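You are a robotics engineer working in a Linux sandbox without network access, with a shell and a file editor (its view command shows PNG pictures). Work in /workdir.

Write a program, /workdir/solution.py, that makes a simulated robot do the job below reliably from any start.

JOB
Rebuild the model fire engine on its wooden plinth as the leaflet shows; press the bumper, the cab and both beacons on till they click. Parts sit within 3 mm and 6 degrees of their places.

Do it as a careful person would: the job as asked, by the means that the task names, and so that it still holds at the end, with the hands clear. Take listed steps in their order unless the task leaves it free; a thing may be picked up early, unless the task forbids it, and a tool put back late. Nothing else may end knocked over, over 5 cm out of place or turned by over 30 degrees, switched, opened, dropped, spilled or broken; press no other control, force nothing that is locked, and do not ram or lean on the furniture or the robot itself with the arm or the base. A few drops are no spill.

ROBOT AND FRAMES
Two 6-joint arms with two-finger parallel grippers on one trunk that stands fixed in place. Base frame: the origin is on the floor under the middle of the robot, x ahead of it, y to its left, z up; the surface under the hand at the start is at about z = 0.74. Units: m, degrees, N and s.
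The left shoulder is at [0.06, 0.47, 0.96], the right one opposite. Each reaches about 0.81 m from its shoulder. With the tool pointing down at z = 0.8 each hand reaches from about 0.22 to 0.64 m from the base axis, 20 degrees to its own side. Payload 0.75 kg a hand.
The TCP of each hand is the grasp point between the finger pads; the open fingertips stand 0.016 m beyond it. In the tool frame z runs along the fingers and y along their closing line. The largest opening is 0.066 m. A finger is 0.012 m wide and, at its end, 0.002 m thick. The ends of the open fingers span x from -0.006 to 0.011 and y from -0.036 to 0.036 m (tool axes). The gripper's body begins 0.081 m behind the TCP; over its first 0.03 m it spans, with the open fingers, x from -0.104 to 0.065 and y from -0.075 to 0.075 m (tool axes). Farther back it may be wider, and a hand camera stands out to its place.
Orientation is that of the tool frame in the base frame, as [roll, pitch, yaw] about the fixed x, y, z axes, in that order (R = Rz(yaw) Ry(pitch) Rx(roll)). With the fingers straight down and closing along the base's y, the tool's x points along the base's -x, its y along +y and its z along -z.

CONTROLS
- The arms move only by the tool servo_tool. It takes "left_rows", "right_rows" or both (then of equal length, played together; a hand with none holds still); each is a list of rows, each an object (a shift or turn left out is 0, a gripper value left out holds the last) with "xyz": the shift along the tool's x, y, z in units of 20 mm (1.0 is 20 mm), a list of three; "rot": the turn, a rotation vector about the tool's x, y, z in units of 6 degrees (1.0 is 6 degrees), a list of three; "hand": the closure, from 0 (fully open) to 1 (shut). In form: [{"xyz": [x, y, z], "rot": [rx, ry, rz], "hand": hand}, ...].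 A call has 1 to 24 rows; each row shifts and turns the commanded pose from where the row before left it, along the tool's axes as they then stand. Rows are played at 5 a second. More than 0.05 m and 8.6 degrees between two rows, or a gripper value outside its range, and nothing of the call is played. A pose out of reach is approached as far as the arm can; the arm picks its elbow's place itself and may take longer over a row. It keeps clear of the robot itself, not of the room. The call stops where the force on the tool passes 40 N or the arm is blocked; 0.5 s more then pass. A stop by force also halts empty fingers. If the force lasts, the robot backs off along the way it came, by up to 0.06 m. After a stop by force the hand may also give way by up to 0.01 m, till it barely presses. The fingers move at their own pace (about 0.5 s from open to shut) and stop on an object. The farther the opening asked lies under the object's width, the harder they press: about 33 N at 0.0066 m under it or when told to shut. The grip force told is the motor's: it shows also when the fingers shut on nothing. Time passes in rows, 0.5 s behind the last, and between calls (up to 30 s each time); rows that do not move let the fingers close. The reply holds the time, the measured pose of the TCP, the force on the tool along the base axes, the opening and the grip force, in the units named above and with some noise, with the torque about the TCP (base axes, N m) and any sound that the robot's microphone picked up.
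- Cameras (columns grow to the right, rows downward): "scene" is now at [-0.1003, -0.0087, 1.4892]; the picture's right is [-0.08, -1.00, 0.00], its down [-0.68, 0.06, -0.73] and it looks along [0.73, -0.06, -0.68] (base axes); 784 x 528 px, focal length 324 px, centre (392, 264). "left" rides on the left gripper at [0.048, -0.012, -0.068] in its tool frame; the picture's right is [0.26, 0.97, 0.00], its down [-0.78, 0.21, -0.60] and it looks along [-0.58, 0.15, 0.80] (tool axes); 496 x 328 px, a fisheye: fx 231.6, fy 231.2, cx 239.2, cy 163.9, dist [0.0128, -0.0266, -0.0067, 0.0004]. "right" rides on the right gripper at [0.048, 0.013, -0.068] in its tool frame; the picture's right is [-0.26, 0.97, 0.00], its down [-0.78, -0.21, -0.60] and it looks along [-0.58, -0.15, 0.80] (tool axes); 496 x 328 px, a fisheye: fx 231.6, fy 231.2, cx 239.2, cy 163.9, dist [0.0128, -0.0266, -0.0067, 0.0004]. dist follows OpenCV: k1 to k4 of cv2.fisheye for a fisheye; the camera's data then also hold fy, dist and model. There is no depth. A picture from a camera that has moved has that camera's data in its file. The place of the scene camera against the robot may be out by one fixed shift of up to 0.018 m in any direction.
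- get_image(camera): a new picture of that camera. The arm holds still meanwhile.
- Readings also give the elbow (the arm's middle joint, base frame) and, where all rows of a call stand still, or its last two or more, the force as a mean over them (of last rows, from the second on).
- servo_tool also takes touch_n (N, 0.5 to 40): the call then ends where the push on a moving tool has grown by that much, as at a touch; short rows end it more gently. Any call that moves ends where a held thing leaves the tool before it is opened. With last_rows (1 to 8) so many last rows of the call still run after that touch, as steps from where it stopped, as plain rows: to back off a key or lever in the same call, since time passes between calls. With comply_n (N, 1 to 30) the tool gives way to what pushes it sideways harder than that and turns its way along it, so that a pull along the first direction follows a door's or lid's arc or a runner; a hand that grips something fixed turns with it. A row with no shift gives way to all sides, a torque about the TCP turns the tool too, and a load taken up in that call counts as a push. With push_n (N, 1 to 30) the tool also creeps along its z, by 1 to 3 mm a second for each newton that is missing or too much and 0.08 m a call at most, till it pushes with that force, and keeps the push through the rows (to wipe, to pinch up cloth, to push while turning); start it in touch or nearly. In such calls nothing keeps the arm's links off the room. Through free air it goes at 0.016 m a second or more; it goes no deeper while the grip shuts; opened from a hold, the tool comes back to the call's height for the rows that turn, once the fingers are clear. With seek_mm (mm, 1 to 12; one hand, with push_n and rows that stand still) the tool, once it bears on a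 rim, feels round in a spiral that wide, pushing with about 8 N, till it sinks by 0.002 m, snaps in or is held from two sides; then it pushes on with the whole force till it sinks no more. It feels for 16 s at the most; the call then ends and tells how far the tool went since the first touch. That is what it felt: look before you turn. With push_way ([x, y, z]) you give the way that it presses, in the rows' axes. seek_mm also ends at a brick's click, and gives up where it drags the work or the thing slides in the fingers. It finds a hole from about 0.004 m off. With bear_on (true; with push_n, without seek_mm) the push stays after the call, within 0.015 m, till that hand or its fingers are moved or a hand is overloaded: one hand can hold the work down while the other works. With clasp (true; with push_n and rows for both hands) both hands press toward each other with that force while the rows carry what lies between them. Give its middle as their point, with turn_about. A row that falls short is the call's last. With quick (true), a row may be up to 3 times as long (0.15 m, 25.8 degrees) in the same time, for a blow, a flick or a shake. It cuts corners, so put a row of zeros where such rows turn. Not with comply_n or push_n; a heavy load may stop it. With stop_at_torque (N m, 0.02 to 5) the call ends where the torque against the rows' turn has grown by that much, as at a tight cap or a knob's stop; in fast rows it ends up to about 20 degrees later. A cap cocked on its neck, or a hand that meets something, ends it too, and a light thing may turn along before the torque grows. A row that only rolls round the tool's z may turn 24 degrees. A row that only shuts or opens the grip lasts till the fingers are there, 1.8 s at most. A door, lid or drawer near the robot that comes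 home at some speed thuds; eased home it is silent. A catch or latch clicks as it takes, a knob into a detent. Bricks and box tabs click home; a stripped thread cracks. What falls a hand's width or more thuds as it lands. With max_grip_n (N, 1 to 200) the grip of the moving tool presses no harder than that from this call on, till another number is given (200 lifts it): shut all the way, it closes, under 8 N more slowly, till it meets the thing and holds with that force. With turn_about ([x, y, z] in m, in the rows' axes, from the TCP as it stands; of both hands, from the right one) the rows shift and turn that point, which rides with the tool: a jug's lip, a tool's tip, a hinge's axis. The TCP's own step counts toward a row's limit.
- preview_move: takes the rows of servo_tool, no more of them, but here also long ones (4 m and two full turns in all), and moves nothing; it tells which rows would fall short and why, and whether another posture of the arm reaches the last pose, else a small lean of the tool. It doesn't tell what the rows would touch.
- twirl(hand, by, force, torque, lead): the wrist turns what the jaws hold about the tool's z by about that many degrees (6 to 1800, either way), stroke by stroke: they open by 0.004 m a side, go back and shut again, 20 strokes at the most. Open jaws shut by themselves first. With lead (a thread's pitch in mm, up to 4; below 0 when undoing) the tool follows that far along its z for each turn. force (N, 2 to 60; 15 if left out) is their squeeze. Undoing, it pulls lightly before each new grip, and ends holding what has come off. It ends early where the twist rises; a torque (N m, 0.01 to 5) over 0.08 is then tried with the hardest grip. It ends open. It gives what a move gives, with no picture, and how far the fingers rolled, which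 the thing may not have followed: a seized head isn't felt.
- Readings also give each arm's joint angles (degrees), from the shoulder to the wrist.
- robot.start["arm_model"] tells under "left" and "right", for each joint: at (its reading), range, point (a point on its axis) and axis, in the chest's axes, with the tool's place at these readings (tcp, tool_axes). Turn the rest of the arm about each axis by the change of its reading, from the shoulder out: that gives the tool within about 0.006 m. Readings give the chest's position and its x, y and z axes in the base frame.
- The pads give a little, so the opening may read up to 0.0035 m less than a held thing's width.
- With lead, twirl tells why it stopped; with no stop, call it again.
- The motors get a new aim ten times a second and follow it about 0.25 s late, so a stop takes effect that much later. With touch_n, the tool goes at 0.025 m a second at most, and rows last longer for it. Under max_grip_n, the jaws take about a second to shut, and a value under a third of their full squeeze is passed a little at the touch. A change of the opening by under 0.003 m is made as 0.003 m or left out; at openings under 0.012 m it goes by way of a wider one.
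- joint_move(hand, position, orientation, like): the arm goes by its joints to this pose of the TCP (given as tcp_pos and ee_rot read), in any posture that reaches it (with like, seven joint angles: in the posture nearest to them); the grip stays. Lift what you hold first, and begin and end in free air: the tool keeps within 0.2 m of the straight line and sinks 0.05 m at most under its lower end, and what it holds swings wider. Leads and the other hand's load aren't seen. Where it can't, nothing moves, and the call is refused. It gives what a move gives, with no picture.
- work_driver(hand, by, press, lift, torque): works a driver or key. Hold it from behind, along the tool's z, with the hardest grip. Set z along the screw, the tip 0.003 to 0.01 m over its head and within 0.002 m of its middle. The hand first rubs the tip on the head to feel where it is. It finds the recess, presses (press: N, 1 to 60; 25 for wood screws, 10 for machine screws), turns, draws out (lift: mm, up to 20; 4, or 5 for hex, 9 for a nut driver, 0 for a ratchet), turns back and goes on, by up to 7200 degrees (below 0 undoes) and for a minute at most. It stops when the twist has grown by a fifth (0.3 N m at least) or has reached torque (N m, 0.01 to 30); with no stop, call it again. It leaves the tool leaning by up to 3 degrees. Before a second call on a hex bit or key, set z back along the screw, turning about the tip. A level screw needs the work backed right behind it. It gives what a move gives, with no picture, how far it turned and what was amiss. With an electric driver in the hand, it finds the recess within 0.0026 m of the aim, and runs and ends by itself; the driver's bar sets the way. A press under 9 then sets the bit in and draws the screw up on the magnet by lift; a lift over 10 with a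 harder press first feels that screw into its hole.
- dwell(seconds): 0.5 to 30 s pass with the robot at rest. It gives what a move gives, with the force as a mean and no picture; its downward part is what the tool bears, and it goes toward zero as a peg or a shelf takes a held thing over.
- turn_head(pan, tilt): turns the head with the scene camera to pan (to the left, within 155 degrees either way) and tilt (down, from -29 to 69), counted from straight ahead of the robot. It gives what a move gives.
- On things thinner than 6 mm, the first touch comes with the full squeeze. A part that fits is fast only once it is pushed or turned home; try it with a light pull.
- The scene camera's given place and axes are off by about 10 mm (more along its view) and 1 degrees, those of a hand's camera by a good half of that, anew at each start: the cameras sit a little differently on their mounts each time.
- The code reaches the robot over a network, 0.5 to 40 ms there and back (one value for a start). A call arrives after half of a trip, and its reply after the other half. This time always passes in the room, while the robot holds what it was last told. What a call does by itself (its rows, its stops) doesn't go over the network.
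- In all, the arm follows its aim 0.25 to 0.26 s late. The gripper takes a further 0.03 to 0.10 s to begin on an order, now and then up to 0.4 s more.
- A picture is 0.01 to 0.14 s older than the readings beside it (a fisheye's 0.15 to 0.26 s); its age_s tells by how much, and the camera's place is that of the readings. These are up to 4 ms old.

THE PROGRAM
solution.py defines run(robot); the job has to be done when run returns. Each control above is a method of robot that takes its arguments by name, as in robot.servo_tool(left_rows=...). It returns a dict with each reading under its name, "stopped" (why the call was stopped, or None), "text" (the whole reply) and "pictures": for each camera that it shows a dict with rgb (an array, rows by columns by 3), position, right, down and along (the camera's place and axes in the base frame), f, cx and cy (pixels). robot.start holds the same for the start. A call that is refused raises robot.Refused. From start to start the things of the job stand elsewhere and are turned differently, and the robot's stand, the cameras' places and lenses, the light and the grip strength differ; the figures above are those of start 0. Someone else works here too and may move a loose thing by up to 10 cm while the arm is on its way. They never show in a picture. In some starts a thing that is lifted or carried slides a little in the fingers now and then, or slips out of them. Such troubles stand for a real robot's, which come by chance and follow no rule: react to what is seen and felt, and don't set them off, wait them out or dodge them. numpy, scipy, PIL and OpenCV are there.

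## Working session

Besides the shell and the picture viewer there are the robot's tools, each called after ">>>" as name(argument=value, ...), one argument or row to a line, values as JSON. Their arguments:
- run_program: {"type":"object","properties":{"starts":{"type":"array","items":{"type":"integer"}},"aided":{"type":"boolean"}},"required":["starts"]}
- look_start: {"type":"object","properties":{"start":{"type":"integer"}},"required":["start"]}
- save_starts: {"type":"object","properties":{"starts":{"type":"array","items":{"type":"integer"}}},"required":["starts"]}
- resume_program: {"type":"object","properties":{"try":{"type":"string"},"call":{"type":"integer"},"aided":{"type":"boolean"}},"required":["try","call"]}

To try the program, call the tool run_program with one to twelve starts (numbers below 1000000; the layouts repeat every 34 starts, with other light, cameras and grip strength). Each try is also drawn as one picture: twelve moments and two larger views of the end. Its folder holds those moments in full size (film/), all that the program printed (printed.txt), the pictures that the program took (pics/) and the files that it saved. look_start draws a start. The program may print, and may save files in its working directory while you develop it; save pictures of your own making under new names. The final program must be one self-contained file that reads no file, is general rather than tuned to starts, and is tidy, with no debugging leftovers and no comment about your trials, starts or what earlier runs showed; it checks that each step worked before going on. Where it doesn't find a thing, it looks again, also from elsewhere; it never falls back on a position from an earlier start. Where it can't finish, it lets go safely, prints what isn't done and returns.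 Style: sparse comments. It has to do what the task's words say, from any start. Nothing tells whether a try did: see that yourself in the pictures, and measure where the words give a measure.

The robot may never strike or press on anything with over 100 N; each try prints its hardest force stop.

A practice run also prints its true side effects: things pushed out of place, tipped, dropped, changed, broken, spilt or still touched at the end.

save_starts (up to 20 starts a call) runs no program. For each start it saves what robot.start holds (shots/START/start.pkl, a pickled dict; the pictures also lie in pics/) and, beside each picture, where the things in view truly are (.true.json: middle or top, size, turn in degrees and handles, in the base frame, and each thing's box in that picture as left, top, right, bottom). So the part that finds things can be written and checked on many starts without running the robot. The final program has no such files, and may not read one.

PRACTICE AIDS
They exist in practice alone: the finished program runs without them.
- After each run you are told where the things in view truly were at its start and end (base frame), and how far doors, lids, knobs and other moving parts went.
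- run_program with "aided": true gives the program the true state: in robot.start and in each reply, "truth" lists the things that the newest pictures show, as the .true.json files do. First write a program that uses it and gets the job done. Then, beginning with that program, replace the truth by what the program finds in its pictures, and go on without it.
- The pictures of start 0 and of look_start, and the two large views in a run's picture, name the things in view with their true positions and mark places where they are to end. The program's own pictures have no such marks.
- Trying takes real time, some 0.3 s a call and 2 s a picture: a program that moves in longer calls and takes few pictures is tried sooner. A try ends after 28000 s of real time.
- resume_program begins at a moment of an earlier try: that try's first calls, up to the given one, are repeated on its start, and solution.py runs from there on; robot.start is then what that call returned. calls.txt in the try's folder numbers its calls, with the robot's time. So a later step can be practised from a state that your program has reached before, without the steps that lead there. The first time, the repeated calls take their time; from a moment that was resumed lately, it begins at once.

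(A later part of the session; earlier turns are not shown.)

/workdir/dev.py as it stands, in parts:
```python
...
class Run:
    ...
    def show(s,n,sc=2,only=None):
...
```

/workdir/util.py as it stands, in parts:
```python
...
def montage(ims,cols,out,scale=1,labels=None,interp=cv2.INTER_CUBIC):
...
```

```bash
cd /workdir; ls runs/014_start18 runs/014_start18/film; grep -E "RESULT|^\[[0-9]+\] [a-z ]+ \(|SEEK|heard|end \[" runs/014_start12/notes.txt | cut -c1-230
```

```text
runs/014_start18:
calls.txt
film
film.png
log.pkl
notes.txt
pics
printed.txt
solution.py

runs/014_start18/film:
00_0s.png
01_38s.png
02_76s.png
03_100s.png
04_176s.png
05_250s.png
06_344s.png
07_497s.png
08_722s.png
09_843s.png
10_987s.png
11_1094s.png
[47] bumper ('left', np.float64(2.0), np.float64(22.6), np.float64(38.6), array([ 0.,  0., -1.]))
[103]    SEEK {'push_n': 12, 'seek_mm': 1} [1.55 0.15 1.67] rot [-0.46 -0.71  0.03] F [-5.5, 2.8, 0.0] w 21.7
[106]    SEEK {'push_n': 17, 'seek_mm': 1} [ 2.38 -0.9   1.22] rot [-1.44 -2.32  0.09] F [-7.9, 5.3, -3.0] w 21.7
[109]    SEEK {'push_n': 22, 'seek_mm': 1} [ 4.03 -1.05  0.2 ] rot [-2.52 -4.1   0.01] F [-7.0, 5.3, 0.8] w 21.7
[111]    end [ 3.81 -0.84  0.41] rot [-2.58 -4.1  -0.26] F [-9.2, 7.7, -1.4] w 21.7
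[117]    RESULT bumper 34 -0.03 -0.11 1.52 0.81 -0.05 0.81 0.69 {'name': 'front bumper', 'centre': [0.498, 0.126, 0.789], 'size': [0.023, 0.077, 0.017], 'yaw': -89.0, 'tilt': 0, 'foot_top_z': [0.78, 0.797]}
[117] headlight panel ('left', np.float64(0.4), np.float64(39.4), np.float64(55.4), array([ 0.13,  0.  , -0.99]))
[156]    SEEK {'push_n': 8, 'seek_mm': 4} [-2.59 -4.88  0.55] rot [-1.5  -0.28 -1.46] F [-7.5, 4.5, 0.7] w 39.0
[158]    end [-2.53 -5.12  0.97] rot [-1.49 -0.23 -1.42] F [0.0, -0.5, -5.8] w 39.0
[164]    RESULT headlight panel 44 -0.01 0.14 1.73 -2.16 -0.12 -0.03 0.51 {'name': 'headlight panel', 'centre': [0.495, 0.102, 0.788], 'size': [0.008, 0.04, 0.019], 'yaw': 97.0, 'tilt': 90, 'foot_top_z': [0.784, 0.792]}
[164] siren ('left', np.float64(1.5), np.float64(14.5), 32, array([ 0.  ,  0.13, -0.99]))
[202]    SEEK {'push_n': 8, 'seek_mm': 4} [-6.79 -4.18 -6.94] rot [-0.05  0.77 -0.52] F [1.7, -1.2, 2.1] w 13.5
[204]    end [-6.95 -4.17 -6.87] rot [-0.03  0.76 -0.54] F [3.1, -2.9, -4.7] w 13.5
[210]    RESULT siren 54 -0.02 0.07 0.11 -0.56 -0.14 -0.07 0.15 {'name': 'siren', 'centre': [0.428, 0.167, 0.755], 'size': [0.015, 0.012, 0.019], 'yaw': 91.0, 'tilt': 83, 'foot_top_z': [0.747, 0.763]}
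[210] bell ('left', np.float64(0.8), np.int64(11), 32, array([-0.26,  0.  , -0.97]))
[260]    end [ 2.02 -0.85 -1.25] rot [-0.32 -0.22  0.21] F [-1.2, -0.3, -0.1] w 11.5
[266]    RESULT bell 63 0.00 -0.02 -0.12 0.18 -0.00 0.00 0.15 {'name': 'brass bell', 'centre': [0.543, 0.109, 0.772], 'size': [0.013, 0.013, 0.017], 'yaw': -147.0, 'tilt': 100, 'foot_top_z': [0.762, 0.781]}
[266] interior ('left', np.float64(0.9), np.float64(42.6), np.float64(58.6), array([ 0.  ,  0.26, -0.97]))
[311]    SEEK {'push_n': 8, 'seek_mm': 4} [ 4.14 -4.94  7.79] rot [-0.38 -1.3  -1.08] F [-4.7, 4.4, -0.9] w 42.0
[313]    end [ 4.38 -4.98  7.98] rot [-0.32 -1.28 -1.1 ] F [3.9, -2.2, 0.3] w 42.0
[319]    RESULT interior 73 0.06 -0.06 0.35 0.53 0.56 1.17 0.24 {'name': 'cab interior', 'centre': [0.502, 0.071, 0.806], 'size': [0.043, 0.044, 0.034], 'yaw': -91.0, 'tilt': 20, 'foot_top_z': [0.783, 0.83]}
[319] cab ('left', np.float64(1.1), np.float64(57.4), 66.0, array([ 0.26,  0.  , -0.97]))
[383]    SEEK {'push_n': 8, 'seek_mm': 4} [0.26 0.53 7.44] rot [-1.26 -0.37  3.48] F [-4.2, 3.9, 0.1] w 57.3
[386]    SEEK {'push_n': 12, 'seek_mm': 1} [ 1.47 -0.28  6.95] rot [-2.32 -1.44  3.35] F [-3.9, 3.2, -0.6] w 57.3
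[389]    SEEK {'push_n': 17, 'seek_mm': 1} [ 3.02 -1.52  6.92] rot [-3.8  -2.82  2.93] F [-3.8, 2.6, 0.0] w 57.5
[392]    SEEK {'push_n': 22, 'seek_mm': 1} [ 4.11 -3.27  6.99] rot [-5.38 -4.12  2.25] F [-3.8, 3.0, -0.7] w 57.5
[394]    end [ 3.37 -2.21  6.35] rot [-5.66 -4.05  2.29] F [-2.0, 3.0, 6.8] w 57.5
[400]    RESULT cab 83 0.04 0.12 2.63 -3.28 1.04 -0.24 0.27 {'name': 'fire engine cab', 'centre': [0.499, 0.079, 0.821], 'size': [0.075, 0.058, 0.06], 'yaw': -90.0, 'tilt': 13, 'foot_top_z': [0.784, 0.859]}
[400] left beacon ('left', np.float64(0.6), np.float64(11.4), 32, array([ 0.13,  0.  , -0.99]))
[444]    SEEK {'push_n': 8, 'seek_mm': 4} [1.04 8.34 2.24] rot [-0.9  -0.86 -1.13] F [-7.8, 6.2, -3.5] w 11.0
[447]    SEEK {'push_n': 12, 'seek_mm': 1} [5.34 4.99 2.71] rot [-2.27 -2.63 -0.76] F [-6.3, 4.6, -2.7] w 11.0
[450]    SEEK {'push_n': 17, 'seek_mm': 1} [10.93  1.16  3.38] rot [-3.89 -4.64 -0.32] F [-1.4, 0.2, -1.6] w 11.0
[453]    SEEK {'push_n': 22, 'seek_mm': 1} [15.42 -1.6   4.47] rot [-5.35 -6.6   0.93] F [0.8, -1.1, 0.2] w 11.0
[455]    end [14.42 -0.2   4.68] rot [-5.03 -6.32  0.91] F [0.1, -0.3, 1.0] w 11.0
[461]    RESULT left beacon 93 -0.01 -0.01 -0.00 0.03 -0.02 0.00 0.10 {'name': 'amber beacon', 'centre': [0.336, 0.333, 0.755], 'size': [0.012, 0.012, 0.014], 'yaw': -23.0, 'tilt': 1, 'foot_top_z': [0.748, 0.762]}
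[461] cradle ('right', np.float64(3.7), np.float64(31.6), np.float64(47.6), array([-0.38,  0.  , -0.92]))
[504]    end [0.54 0.3  0.83] rot [-0.01 -0.01 -0.06] F [-15.5, -12.4, -2.1] w 31.0
[510]    RESULT cradle 102 -0.06 -0.13 -0.44 -0.17 0.17 -0.06 0.72 {'name': 'boom cradle', 'centre': [0.5, -0.014, 0.831], 'size': [0.012, 0.032, 0.038], 'yaw': -91.0, 'tilt': 0, 'foot_top_z': [0.812, 0.85]}
[510] ladder ('right', np.float64(3.3), np.int64(15), 32, array([-0.5 ,  0.  , -0.87]))
[556]    end [ 0.6  -1.07  1.12] rot [0.23 0.13 0.28] F [-7.1, -4.5, 0.1] w 13.8
[562]    RESULT ladder 111 -0.05 0.34 -0.90 -0.35 0.20 0.04 0.83 {'name': 'yellow ladder', 'centre': [0.528, -0.08, 0.819], 'size': [0.104, 0.015, 0.014], 'yaw': -90.0, 'tilt': 0, 'foot_top_z': [0.812, 0.826]}
[562] locker ('right', np.float64(0.4), np.float64(15.8), 32, array([-0.13,  0.  , -0.99]))
[585] turret ('right', np.float64(0.1), np.float64(21.2), np.float64(37.2), array([ 0.,  0., -1.]))
[637]    end [0.03 0.52 0.71] rot [-0.12  0.07  0.15] F [-6.4, -5.7, -2.2] w 21.0
[643]    RESULT turret 131 -0.02 0.19 0.56 -0.01 -0.52 -0.01 0.70 {'name': 'boom turret', 'centre': [0.5, -0.17, 0.828], 'size': [0.048, 0.048, 0.033], 'yaw': -90.0, 'tilt': 0, 'foot_top_z': [0.812, 0.845]}
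[643] main boom ('right', np.float64(1.1), np.float64(15.8), 32, array([-0.26,  0.  , -0.97]))
[690]    SEEK {'push_n': 8, 'seek_mm': 4} [-1.17  0.39  1.5 ] rot [ 2.02 -2.15 -0.93] F [-6.3, -4.1, -2.3] w 15.5
[692]    end [-1.07  0.16  1.39] rot [ 2.02 -2.31 -0.48] F [1.0, 0.4, -2.1] w 15.5
[698]    RESULT main boom 141 0.14 -0.05 0.08 -0.64 1.28 -0.20 0.81 {'name': 'main boom', 'centre': [0.5, -0.085, 0.848], 'size': [0.194, 0.016, 0.021], 'yaw': -90.0, 'tilt': 0, 'foot_top_z': [0.838, 0.859]}
[698] basket boom ('right', np.float64(1.3), np.float64(13.8), 32, array([-0.26,  0.  , -0.97]))
[743]    end [ 0.8   0.68 -0.05] rot [ 0.02 -0.12 -0.08] F [-6.9, -5.3, -3.1] w 13.2
[749]    RESULT basket boom 150 0.28 -0.01 -0.31 -0.50 2.40 0.12 0.82 {'name': 'basket boom', 'centre': [0.501, -0.101, 0.858], 'size': [0.228, 0.022, 0.012], 'yaw': -90.0, 'tilt': 0, 'foot_top_z': [0.852, 0.864]}
[749] basket ('right', np.float64(0.0), np.float64(36.0), np.float64(52.0), array([ 0.,  0., -1.]))
[789]    end [1.18 0.73 1.55] rot [-0.04 -0.54  0.01] F [0.9, 0.9, -0.2] w 35.0
[795]    RESULT basket 159 0.16 0.23 3.04 -0.56 1.78 0.41 0.70 {'name': 'rescue basket', 'centre': [0.502, -0.202, 0.868], 'size': [0.024, 0.036, 0.025], 'yaw': -90.0, 'tilt': 0, 'foot_top_z': [0.855, 0.88]}
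```

View /workdir/runs/014_start18/film.png

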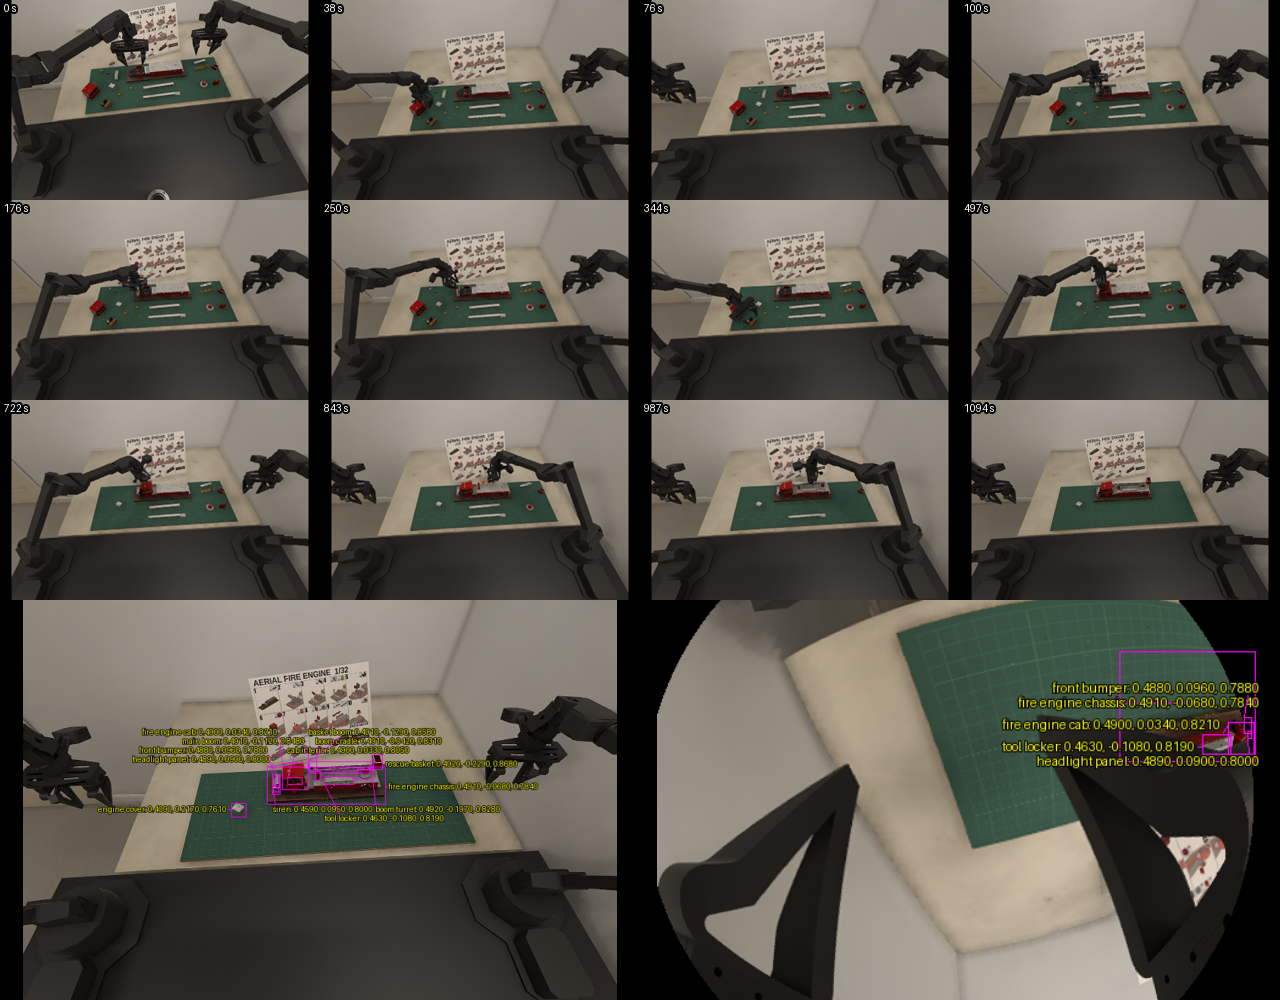

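```bash
cd /workdir; sed -n 20,75p runs/014_start12/notes.txt | cut -c1-200
```

```text
[47] cradle 3 -0.84 -0.10 0.00 -0.00 -0.00 0.51 0.65
[47] ladder 3 -0.07 -1.39 0.00 -0.00 -0.00 0.06 0.64
[47] locker 3 -1.25 -0.94 -0.00 -0.00 0.00 -0.21 0.78
[47] turret 3 -2.49 -0.52 0.00 0.00 0.00 -1.16 0.78
[47] main boom 3 -0.63 0.05 -0.00 -0.00 0.00 -0.60 0.66
[47] basket boom 3 -1.16 0.60 -0.00 -0.00 0.00 -0.04 0.81
[47] basket 3 -2.00 -1.13 0.00 0.00 0.00 -0.63 0.78
[47] bumper ('left', np.float64(2.0), np.float64(22.6), np.float64(38.6), array([ 0.,  0., -1.]))
[52]    look left 20 True 2.39 -0.17 -0.51 0.01 -0.58 -0.01
[52]    check 20 0.04 0.15 0.01 -0.00 -0.00 0.19 share 0.67
[58]    settle True 4 [ 1.87 -1.69  5.7 ] -> [-0.7  -0.22 -0.3 ] [0.22 0.09 0.04] trim [ 0.05 -0.28  0.25  0.    0.01  0.  ]
[59]    look left 21 True -0.02 1.76 -0.28 0.11 0.11 0.07
[59]    check 21 0.09 -0.13 0.00 -0.00 -0.00 -0.08 share 0.68
[61]    settle True 0 [-0.56 -0.43  0.84] -> [-0.56 -0.43  0.84] [0.27 0.06 0.23] trim [ 0.06 -0.13  0.28  0.    0.25  0.  ]
[62]    look left 22 False 0.00 0.00 0.00 0.00 0.00 0.00
[62]    check 22 0.03 -0.02 0.00 -0.00 -0.00 0.01 share 0.55
[64]    in hand 23 0.03 -0.03 0.01 -0.04 -0.10 -0.34 share 0.51 width 21.7 23.9
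[66]    in hand 24 0.02 -0.01 -0.00 -0.05 -0.08 -0.12 share 0.52 width 21.7 23.0
[69]    watch 25 -0.40 -0.20 0.09 0.03 -0.01 0.05
[69]    in hand 25 -0.01 -0.10 0.01 -0.13 0.04 0.33 share 0.45 width 21.7 23.0
[71]    dwell [-0.    0.08 -0.19 -0.05  0.19 -0.01] [17.4, -12.2, -3.9] -0.08 -0.34 -0.06 -0.09 0.05 -0.08
[73]    dwell [ 0.01 -0.03  0.02  0.    0.01  0.01] [19.2, -13.4, -2.6] -0.17 -0.52 -0.23 -0.05 0.04 -0.10
[75]    dwell [-0.02 -0.09  0.15  0.05 -0.14 -0.02] [18.1, -13.6, -2.7] -0.17 -0.41 0.06 -0.11 0.08 -0.02
[77]    dwell [ 0.04 -0.12  0.19 -0.09 -0.11  0.06] [15.9, -12.5, -3.3] -0.17 -0.39 0.07 -0.12 0.05 -0.05
[79]    dwell [ 0.   -0.01 -0.01  0.    0.03 -0.  ] [15.6, -11.9, -3.3] -0.04 -0.51 -0.09 -0.08 0.06 -0.02
[81]    dwell [ 0.   -0.01 -0.01  0.    0.03 -0.  ] [15.2, -10.6, -2.1] -0.36 -0.42 -0.07 -0.11 -0.01 -0.07
[85]    settle True 3 [-0.93  0.03  5.04] -> [ 0.65  0.2  -0.14] [-0.17 -0.24 -0.05] trim [ 0.02 -0.16  0.14  0.   -0.05 -0.11]
[86]    watch 32 -0.02 -0.03 0.07 0.02 -0.01 0.01
[86]    in hand 32 -0.05 -0.06 -0.02 -0.07 -0.00 0.14 share 0.48 width 21.7 22.9
[92]    settle True 6 [ 0.81 -0.36  1.43] -> [ 0.23  0.01 -0.38] [-0.08 -0.06 -0.12] trim [ 0.04 -0.24  0.26  0.    0.19 -0.2 ]
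[93]    down 7.8 [0.13 0.01 8.92] rot [-0.08 -0.06 -0.12] F [-10.5, 7.3, 1.0] w 21.7
[94]    down 6.3 [0.23 0.01 8.92] rot [-0.08 -0.06 -0.12] F [-6.7, 4.5, 3.2] w 21.7
[95]    down 4.8 [1.53 0.1  5.81] rot [-0.29 -0.23 -0.16] F [-1.2, 1.1, 6.2] w 21.7
[96]    down 3.3 [ 1.56 -0.01  5.73] rot [-0.22 -0.26  0.24] F [-14.2, 8.9, 5.4] w 21.7
[97]    down 1.8 [ 1.1  -0.05  3.13] rot [-0.11 -0.16  0.22] F [-9.8, 7.5, 3.6] w 21.7
[98]    down 0.3 [1.07 0.1  2.03] rot [-0.01 -0.07  0.22] F [-6.5, 4.0, 3.6] w 21.7
[99]    down -1.2 [1.38 0.05 1.63] rot [-0.11 -0.16  0.21] F [8.4, -4.1, 8.5] w 21.7
[100]    down -2.7 [ 1.48 -0.05  1.53] rot [-0.11 -0.16  0.21] F [4.8, -2.6, 10.4] w 21.7
[101]    >> servo_tool None ['the left tool went since the first touch: [-0.0002, 0.0004, 0.0]']
[102]    >> preview_move None ['every row is in reach']
[102]    NOT STOPPED every row is in reach
[103]    SEEK {'push_n': 12, 'seek_mm': 1} [1.55 0.15 1.67] rot [-0.46 -0.71  0.03] F [-5.5, 2.8, 0.0] w 21.7
[104]    >> servo_tool None ['the left tool went since the first touch: [-0.0003, 0.0002, -0.0005]']
[105]    >> preview_move None ['every row is in reach']
[105]    NOT STOPPED every row is in reach
[106]    SEEK {'push_n': 17, 'seek_mm': 1} [ 2.38 -0.9   1.22] rot [-1.44 -2.32  0.09] F [-7.9, 5.3, -3.0] w 21.7
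[107]    >> servo_tool None ['the left tool went since the first touch: [0.0001, 0.0003, -0.0007]']
[108]    >> preview_move None ['every row is in reach']
[108]    NOT STOPPED every row is in reach
[109]    SEEK {'push_n': 22, 'seek_mm': 1} [ 4.03 -1.05  0.2 ] rot [-2.52 -4.1   0.01] F [-7.0, 5.3, 0.8] w 21.7
[111]    watch 33 0.07 -0.14 0.02 0.01 -0.00 -0.03
[111]    in hand 33 0.03 0.15 -0.04 0.10 -0.03 0.30 share 0.38 width 21.7 22.5
[111]    end [ 3.81 -0.84  0.41] rot [-2.58 -4.1  -0.26] F [-9.2, 7.7, -1.4] w 21.7
[112]    open [ 3.92 -1.14  1.46] rot [-2.96 -3.66 -0.05] F [-9.2, 6.2, -0.6] w 33.8
[113]    up [-1.05  1.09  1.56]
[114]    up [-0.43  0.77  3.86]
```

```bash
cd /workdir; awk '/\] interior \(/,/RESULT interior/' runs/014_start12/notes.txt | cut -c1-170; cat util.py | head -40; cat > t2.py <<'E'
from dev import *
r=Run(sys.argv[1]); ns=[int(a) for a in sys.argv[2:]]
ims=[r.show(n,1.6) for n in ns]
cv2.imwrite('v/a.png',np.vstack([np.hstack(ims[i:i+2]+[0*ims[0]]*(2-len(ims[i:i+2]))) for i in range(0,len(ims),2)])[:,:,::-1])
E
python3 t2.py 014_start12 66 68 70 71 72 73
```

```text
[266] interior ('left', np.float64(0.9), np.float64(42.6), np.float64(58.6), array([ 0.  ,  0.26, -0.97]))
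[269]    check 64 0.09 -0.07 0.02 -0.00 -0.00 -0.24 share 0.73
[273]    settle True 2 [ 1.82 -0.9   7.09] -> [ 0.47 -0.13  0.45] [-0.14 -0.23 -0.01] trim [-0.03  0.07  0.32  0.11  0.05  0.01]
[274]    check 65 0.01 -0.12 0.01 -0.00 -0.00 -0.07 share 0.71
[279]    settle True 3 [ 1.92 -0.51  1.9 ] -> [ 0.19 -0.24  0.3 ] [-0.   -0.08 -0.26] trim [-0.09 -0.07  0.28  0.04 -0.1  -0.15]
[280]    check 66 0.04 -0.12 0.01 -0.00 -0.00 0.03 share 0.69
[282]    in hand 67 0.08 0.02 0.09 0.12 -0.03 0.05 share 0.59 width 42.0 23.2
[284]    in hand 68 0.01 0.00 0.07 0.01 0.04 0.06 share 0.61 width 42.0 22.6
[286]    watch 69 -0.01 -0.08 0.03 0.01 -0.01 0.08
[286]    in hand 69 0.13 0.06 0.06 0.07 -0.01 -0.07 share 0.50 width 42.0 22.5
[289]    settle True 2 [ 0.67 -0.12  3.8 ] -> [-0.3  -0.26 -0.18] [ 0.01  0.05 -0.04] trim [-0.04 -0.01  0.02 -0.02  0.1   0.01]
[290]    watch 70 0.05 -0.05 0.02 0.01 -0.00 0.05
[290]    in hand 70 -0.01 0.01 -0.02 0.01 -0.14 -0.03 share 0.52 width 42.0 22.6
[299]    settle True 9 [-0.97 -0.44  0.91] -> [-0.3   0.37  0.26] [-0.02  0.34  0.09] trim [-0.05 -0.04 -0.1  -0.1   0.1   0.01]
[300]    down 7.8 [-0.79 -1.87  9.25] rot [-0.33  0.16 -0.1 ] F [0.8, -1.4, 3.2] w 42.0
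[301]    down 6.3 [-0.03 -0.1   7.46] rot [0.24 0.02 0.02] F [-13.0, 11.7, 2.1] w 42.0
[302]    down 4.8 [ 0.85 -0.42  7.19] rot [ 0.12 -0.17  0.08] F [-4.2, 2.9, 6.8] w 42.0
[303]    down 3.3 [ 0.99 -0.55  7.1 ] rot [ 0.12 -0.26 -0.13] F [-6.3, 4.2, 8.3] w 42.0
[304]    down 1.8 [ 2.27 -2.    7.22] rot [-0.19 -0.54 -0.21] F [5.5, -5.0, 9.5] w 42.0
[305]    down 0.3 [ 2.83 -2.57  7.14] rot [-0.4  -0.72 -0.28] F [4.8, -6.0, 10.8] w 42.0
[306]    down -1.2 [ 3.07 -2.7   7.06] rot [-0.4  -0.81 -0.39] F [2.4, -2.8, 13.2] w 42.0
[307]    down -2.7 [ 3.71 -3.11  6.93] rot [-0.43 -1.11 -0.42] F [3.8, -4.5, 12.2] w 42.0
[308]    watch 71 -0.13 -0.01 -0.01 -0.01 -0.01 0.02
[308]    in hand 71 0.06 0.02 -0.01 -0.01 -0.04 0.02 share 0.51 width 42.0 22.8
[309]    >> servo_tool None ['the left tool went since the first touch: [-0.0006, -0.0016, -0.0002]']
[310]    >> preview_move None ['every row is in reach']
[310]    NOT STOPPED every row is in reach
[311]    SEEK {'push_n': 8, 'seek_mm': 4} [ 4.14 -4.94  7.79] rot [-0.38 -1.3  -1.08] F [-4.7, 4.4, -0.9] w 42.0
[313]    watch 72 -0.00 -0.17 -0.01 -0.00 0.00 -0.02
[313]    in hand 72 0.07 0.03 0.02 -0.03 0.05 0.05 share 0.49 width 42.0 23.3
[313]    end [ 4.38 -4.98  7.98] rot [-0.32 -1.28 -1.1 ] F [3.9, -2.2, 0.3] w 42.0
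[314]    open [ 4.24 -5.12  7.66] rot [-0.18 -1.05 -0.99] F [3.1, -2.7, -0.8] w 54.0
[315]    up [-0.58  1.11  0.7 ]
[316]    up [-0.83  0.87  4.94]
[319]    RESULT interior 73 0.06 -0.06 0.35 0.53 0.56 1.17 0.24 {'name': 'cab interior', 'centre': [0.502, 0.071, 0.806], 'size': [0.043, 0.044, 0.034], 'yaw': -91.0, 'ti
import json,pickle,numpy as np,cv2,glob,os
from scipy.spatial.transform import Rotation as Rot
def loadpic(path):
    d=json.load(open(path[:-4]+'.json'))
    d['rgb']=cv2.imread(path)[:,:,::-1].copy()
    for k in ('position','right','down','along'): d[k]=np.array(d[k],float)
    return d
def camR(p):
    R=np.stack([p['right'],p['down'],p['along']],1)
    U,_,V=np.linalg.svd(R); return U@V
def ray(p,uv):
    uv=np.atleast_2d(np.array(uv,float))
    x=(uv[:,0]-p['cx'])/p['f']; y=(uv[:,1]-p['cy'])/p.get('fy',p['f'])
    if p.get('model')=='fisheye':
        td=np.hypot(x,y); t=td.copy(); k=p['dist']
        for _ in range(10):
            t2=t*t; t=td/(1+t2*(k[0]+t2*(k[1]+t2*(k[2]+t2*k[3]))))
        s=np.sin(t)/np.maximum(td,1e-9)
        d=np.stack([x*s,y*s,np.cos(t)],1)
    else:
        d=np.stack([x,y,np.ones_like(x)],1); d/=np.linalg.norm(d,axis=1,keepdims=True)
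    return d@camR(p).T
def onz(p,uv,z):
    d=ray(p,uv); return p['position']+d*((z-p['position'][2])/d[:,2])[:,None]
def montage(ims,cols,out,scale=1,labels=None,interp=cv2.INTER_CUBIC):
    ims=[cv2.resize(i,None,fx=scale,fy=scale,interpolation=interp) if scale!=1 else i.copy() for i in ims]
    h=max(i.shape[0] for i in ims); w=max(i.shape[1] for i in ims)
    rows=(len(ims)+cols-1)//cols
    W=np.zeros((rows*h,cols*w,3),np.uint8)
    for k,i in enumerate(ims):
        i=np.ascontiguousarray(i)
        if labels is not None: cv2.putText(i,str(labels[k]),(3,14),0,0.5,(255,255,0),1)
        W[(k//cols)*h:(k//cols)*h+i.shape[0],(k%cols)*w:(k%cols)*w+i.shape[1]]=i
    cv2.imwrite(out,W[:,:,::-1])
def lastrun(k=-1): return sorted(glob.glob('/workdir/runs/*'))[k]
def loadlog(d=None):
    return pickle.load(open((d or lastrun())+'/log.pkl','rb'))
def pics(L):
    return [(e['tag'],c,p,e) for e in L for c,p in e['pictures'].items() if e['tag']!='start']
def proj(p,X):
```

View /workdir/v/a.png

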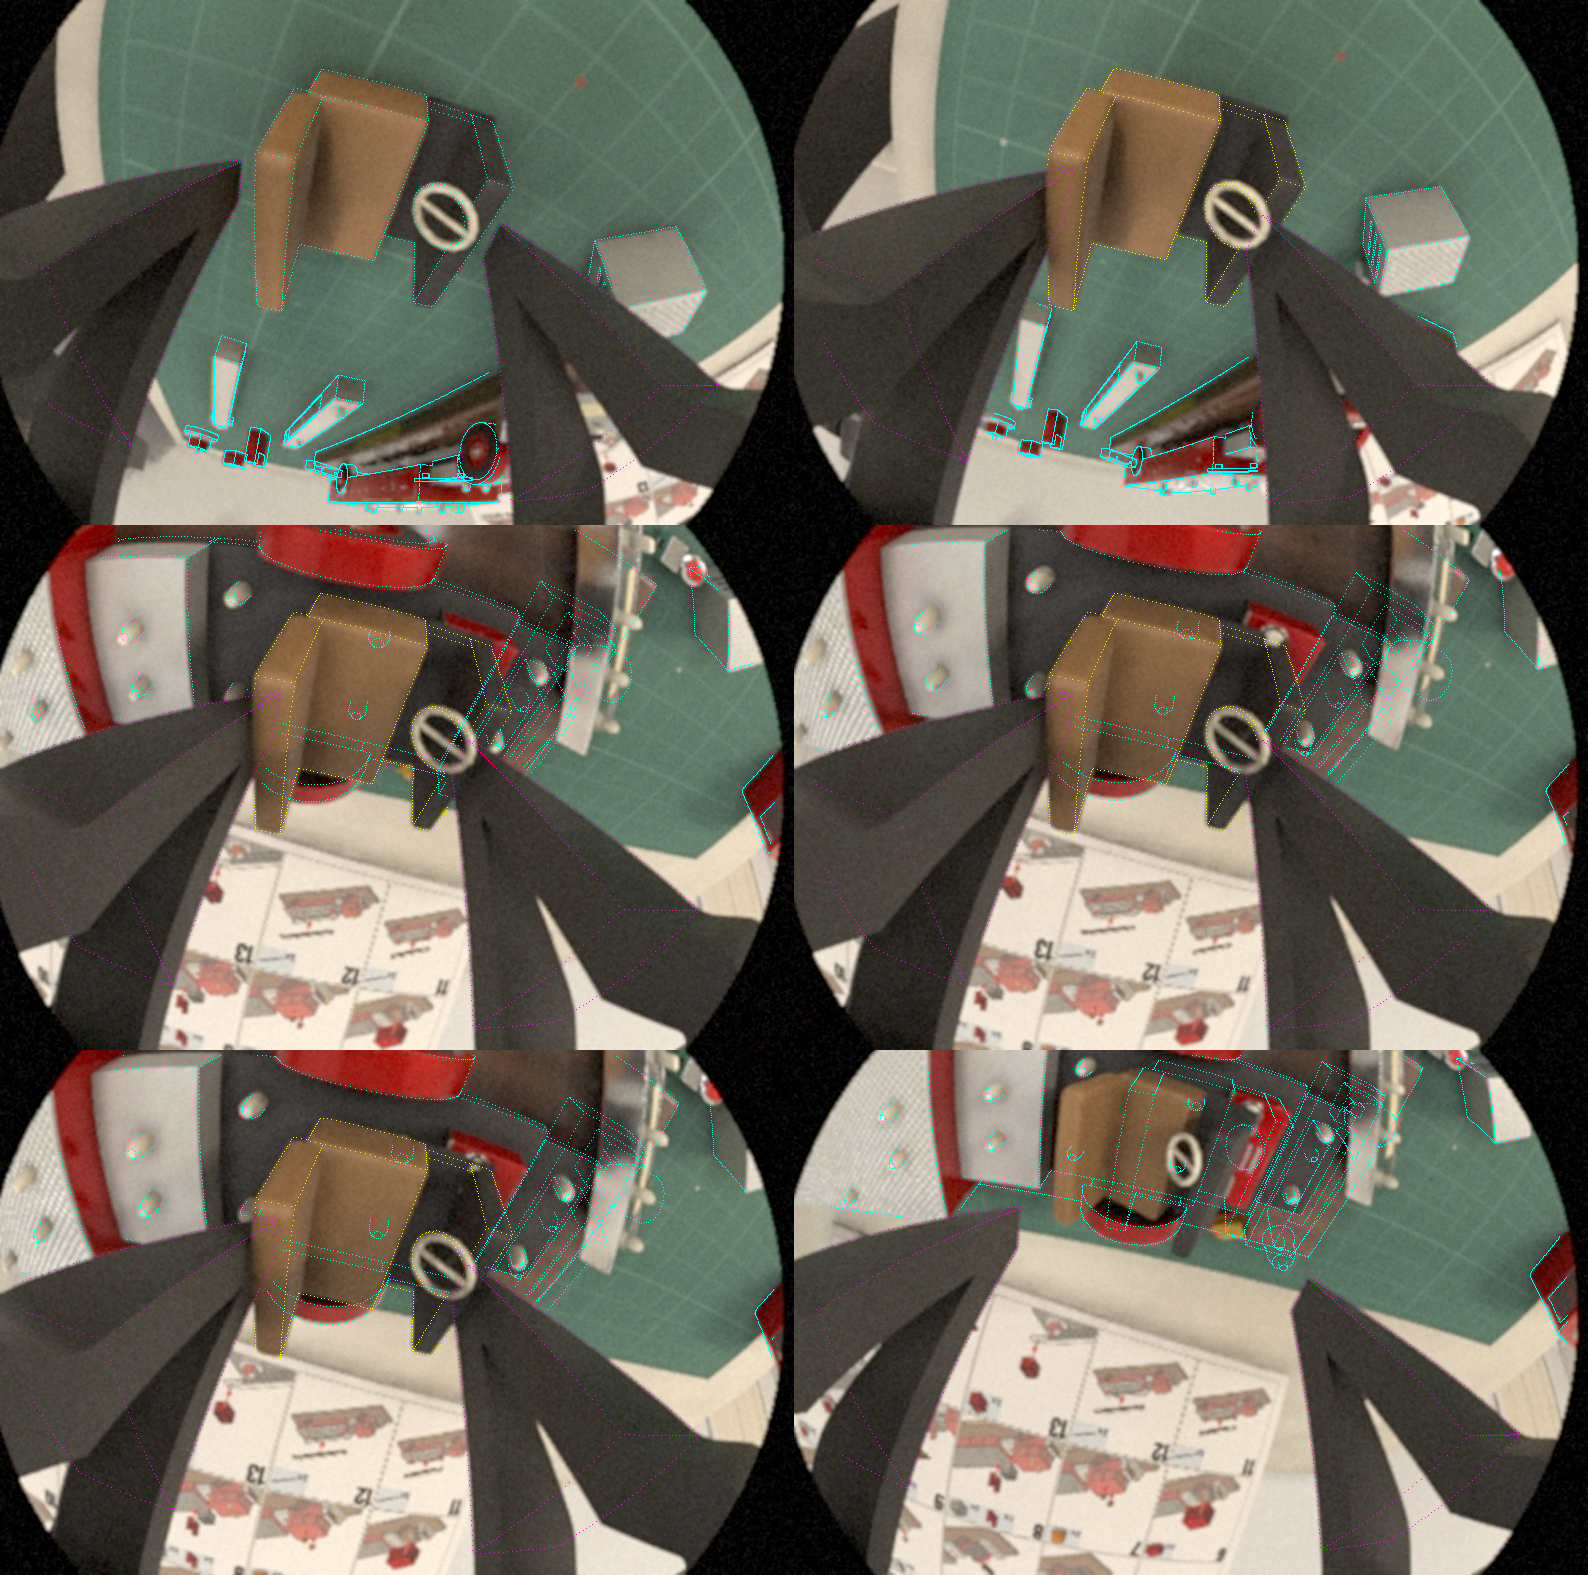

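```bash
cd /workdir; python3 t2.py 014_start18 66 68 70 71 72 73; cp v/a.png v/b.png; python3 t2.py 014_start12 32 33 34 40 41 42
```

```text
(no output)
```

View /workdir/v/b.png

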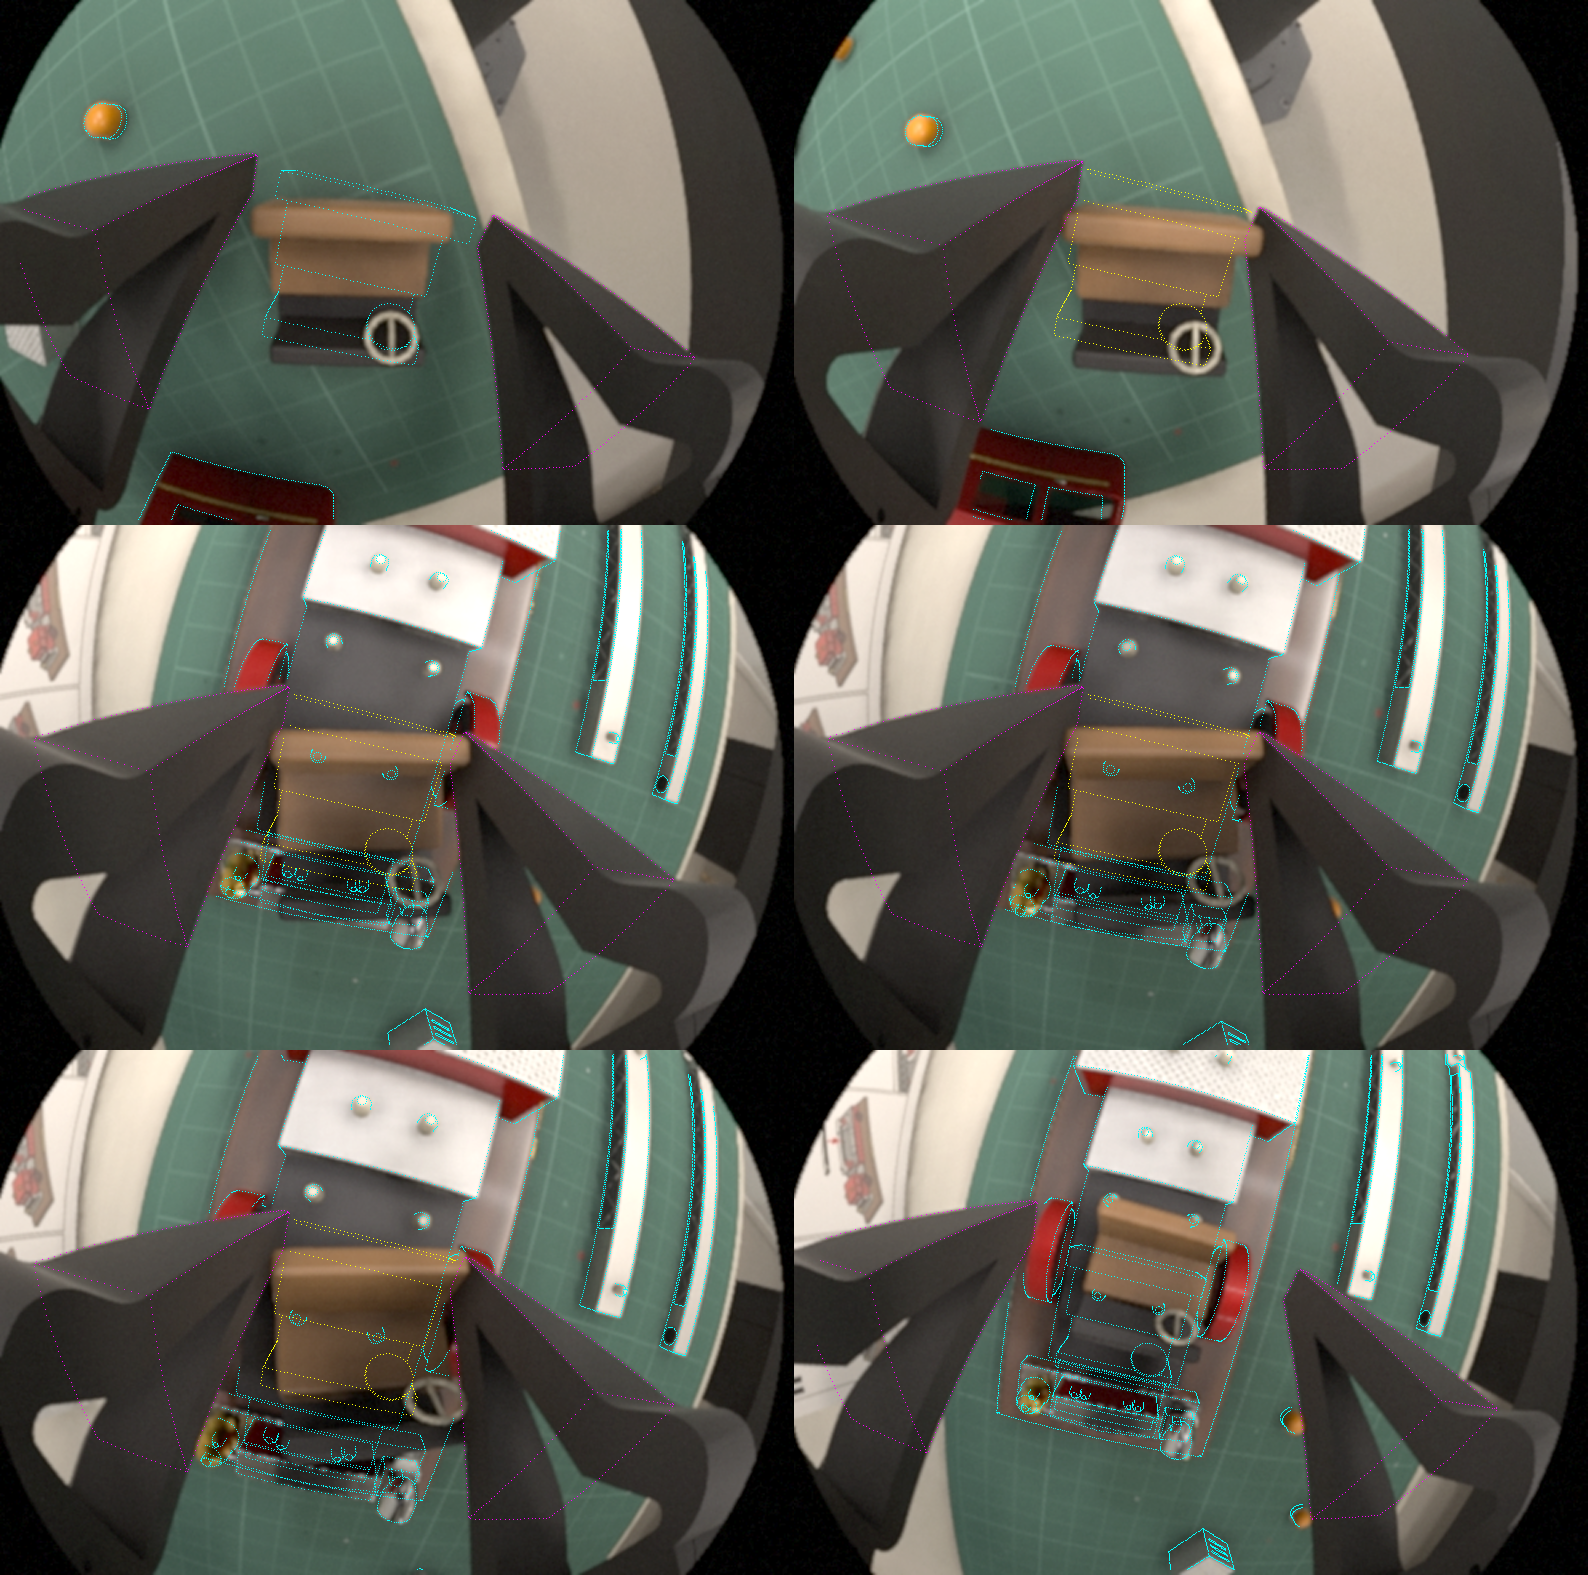

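View /workdir/v/a.png

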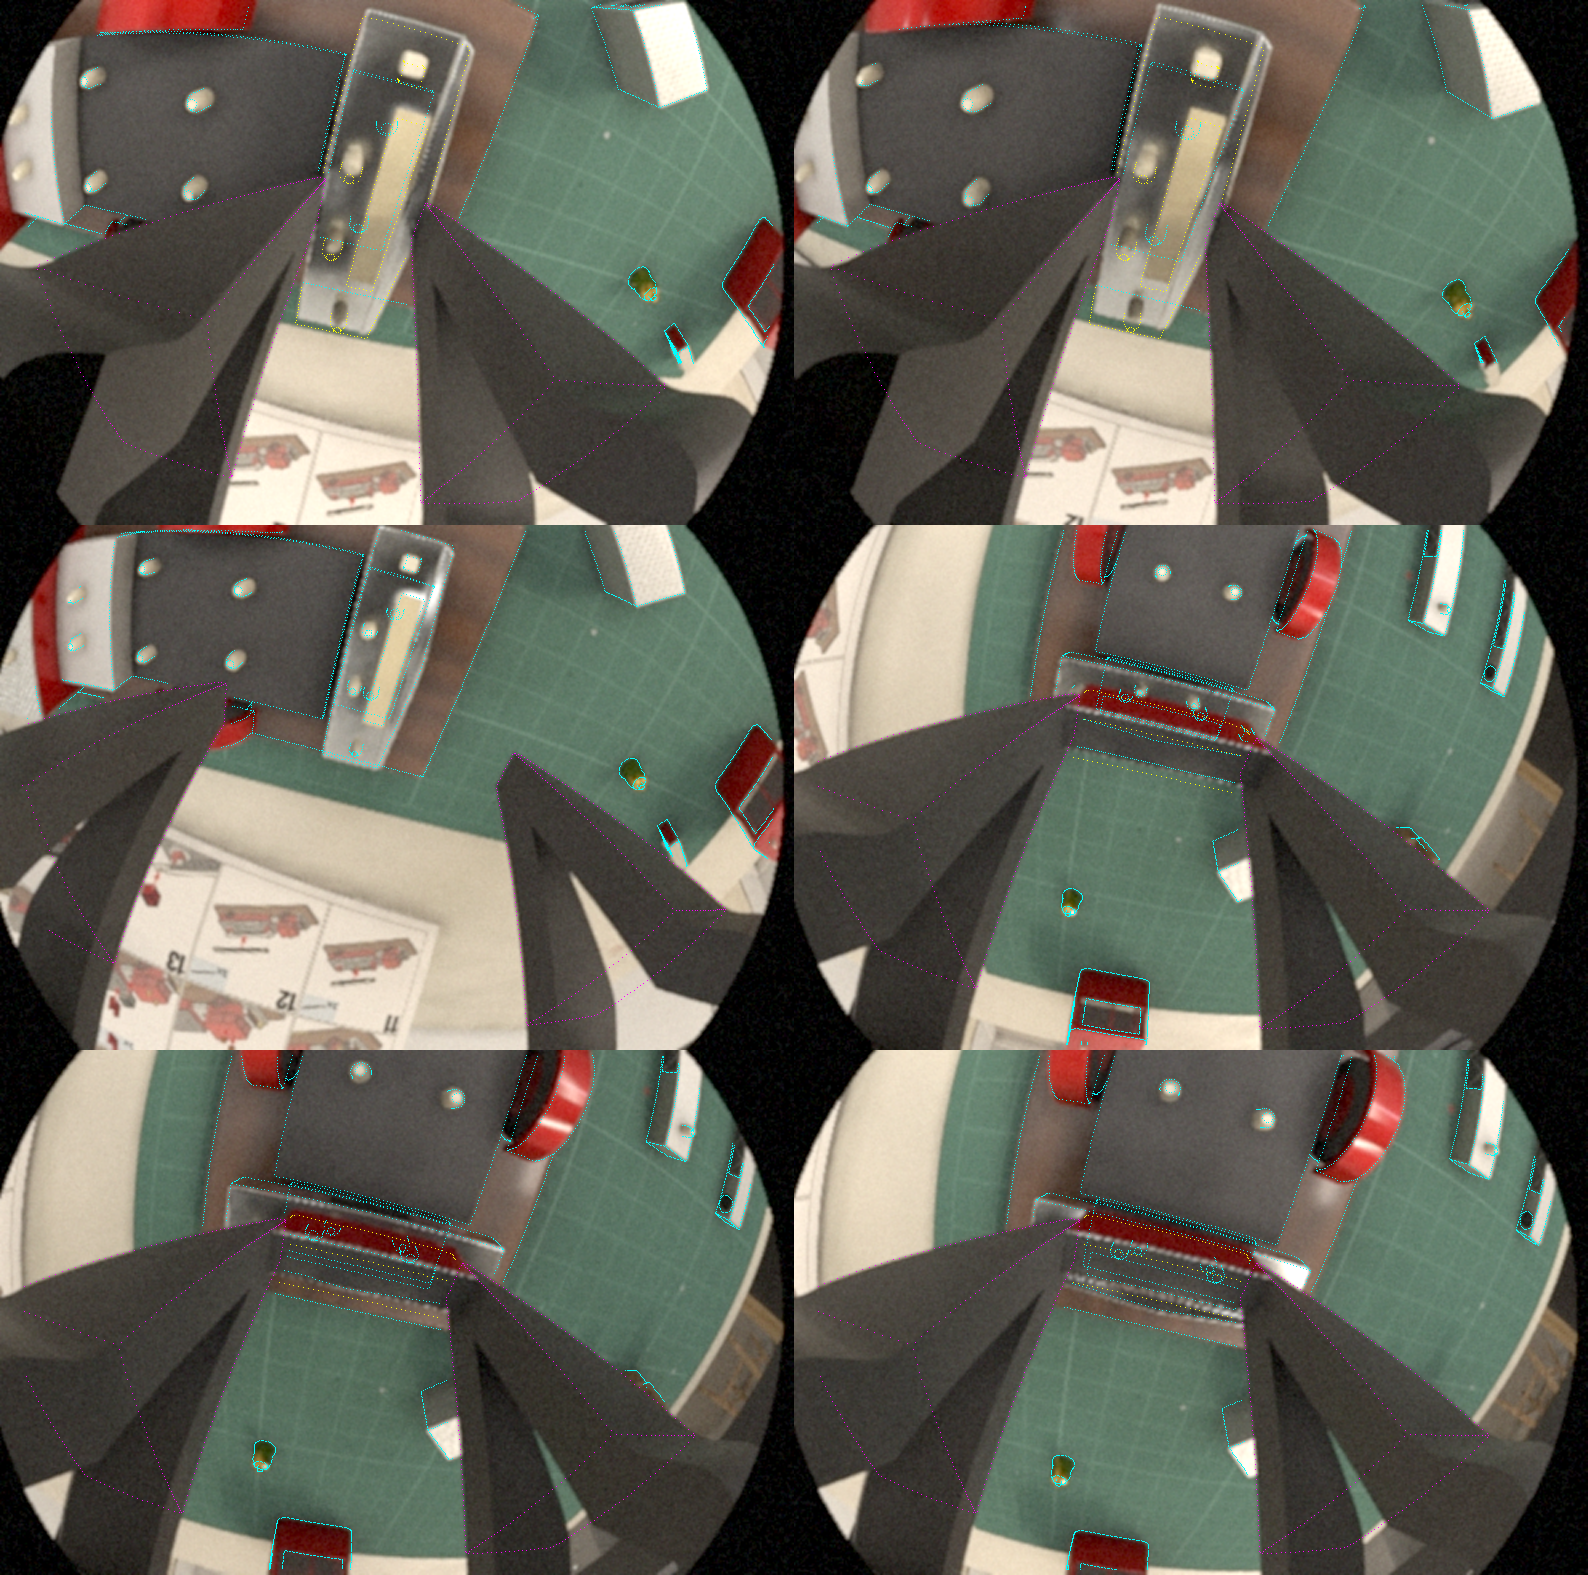

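```bash
cd /workdir; cat t1.py | head -40; cat > t3.py <<'E'
from dev import *
r=Run(sys.argv[1]); ns=[int(a) for a in sys.argv[2:]]
ims=[r.show(n,2.6)[0:600,330:950] for n in ns]
montage(ims,3,'v/a.png',labels=ns)
E
python3 t3.py 014_start12 21 22 23 24 25 32 37 38 39
```

```text
from dev import *
def track(r,h):
    told=None; out=[]
    for i,(name,kw,rep) in enumerate(r.log):
        if name=='joint_move' and kw['hand']==h: told=pose(1000*np.array(kw['position']),Rotation.from_euler('xyz',kw['orientation'],degrees=True).as_matrix()); far=0
        elif name=='servo_tool' and h+'_rows' in kw:
            far=0
            for row in kw[h+'_rows']:
                told=told@pose(np.array(row.get('xyz',[0,0,0]))*20,turn(np.array(row.get('rot',[0,0,0]))*6*DEG)); far=max(far,inverse(SHO[h],told)[1])
            if rep['stopped']: told=readpose(rep,h)
        else: continue
        T=readpose(rep,h); q=inverse(SHO[h],T)[0]; c=inverse(SHO[h],told)[0]
        J=np.array([offset(forward(SHO[h],q+d),forward(SHO[h],q)) for d in np.eye(6)*1e-5]).T*1e5
        tau=J.T@np.r_[np.array(rep[h+'_force'])/1000,rep[h+'_wrist_torque']]
        out.append(dict(i=i+1,q=q,c=c,tau=tau,far=far,kw=kw,rep=rep,d=offset(T,told),J=J))
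    return out
if __name__=='__main__':
    o=track(Run('013_start18'),'left')
    for e in o[:22]: print(e['i'],len(e['kw'].get('left_rows',[])),int(e['far']),(e['q']/DEG).round(),((e['q']-e['c']-sag(e['q']))/DEG),fmt(e['d']),e['rep']['stopped'])
    for run,h,hi in(('012_start8','left',999),('012_start8','right',999),('013_start12','left',82)):
        o=[e for e in track(Run(run),h) if e['i']<hi]; D=np.array([(e['c']-e['q'])/DEG for e in o]); Tq=np.array([e['tau'] for e in o]); G=np.array([gravity_load(e['q']) for e in o])
        for j in range(6):
            A=np.c_[D[:,j],G[:,j],np.ones(len(D))]; x=np.linalg.lstsq(A,Tq[:,j],rcond=None)[0]; print(run,h,j,x,(A@x-Tq[:,j]).std().round(2),Tq[:,j].std().round(2),'d',D[:,j].mean().round(2),D[:,j].std().round(2))
```

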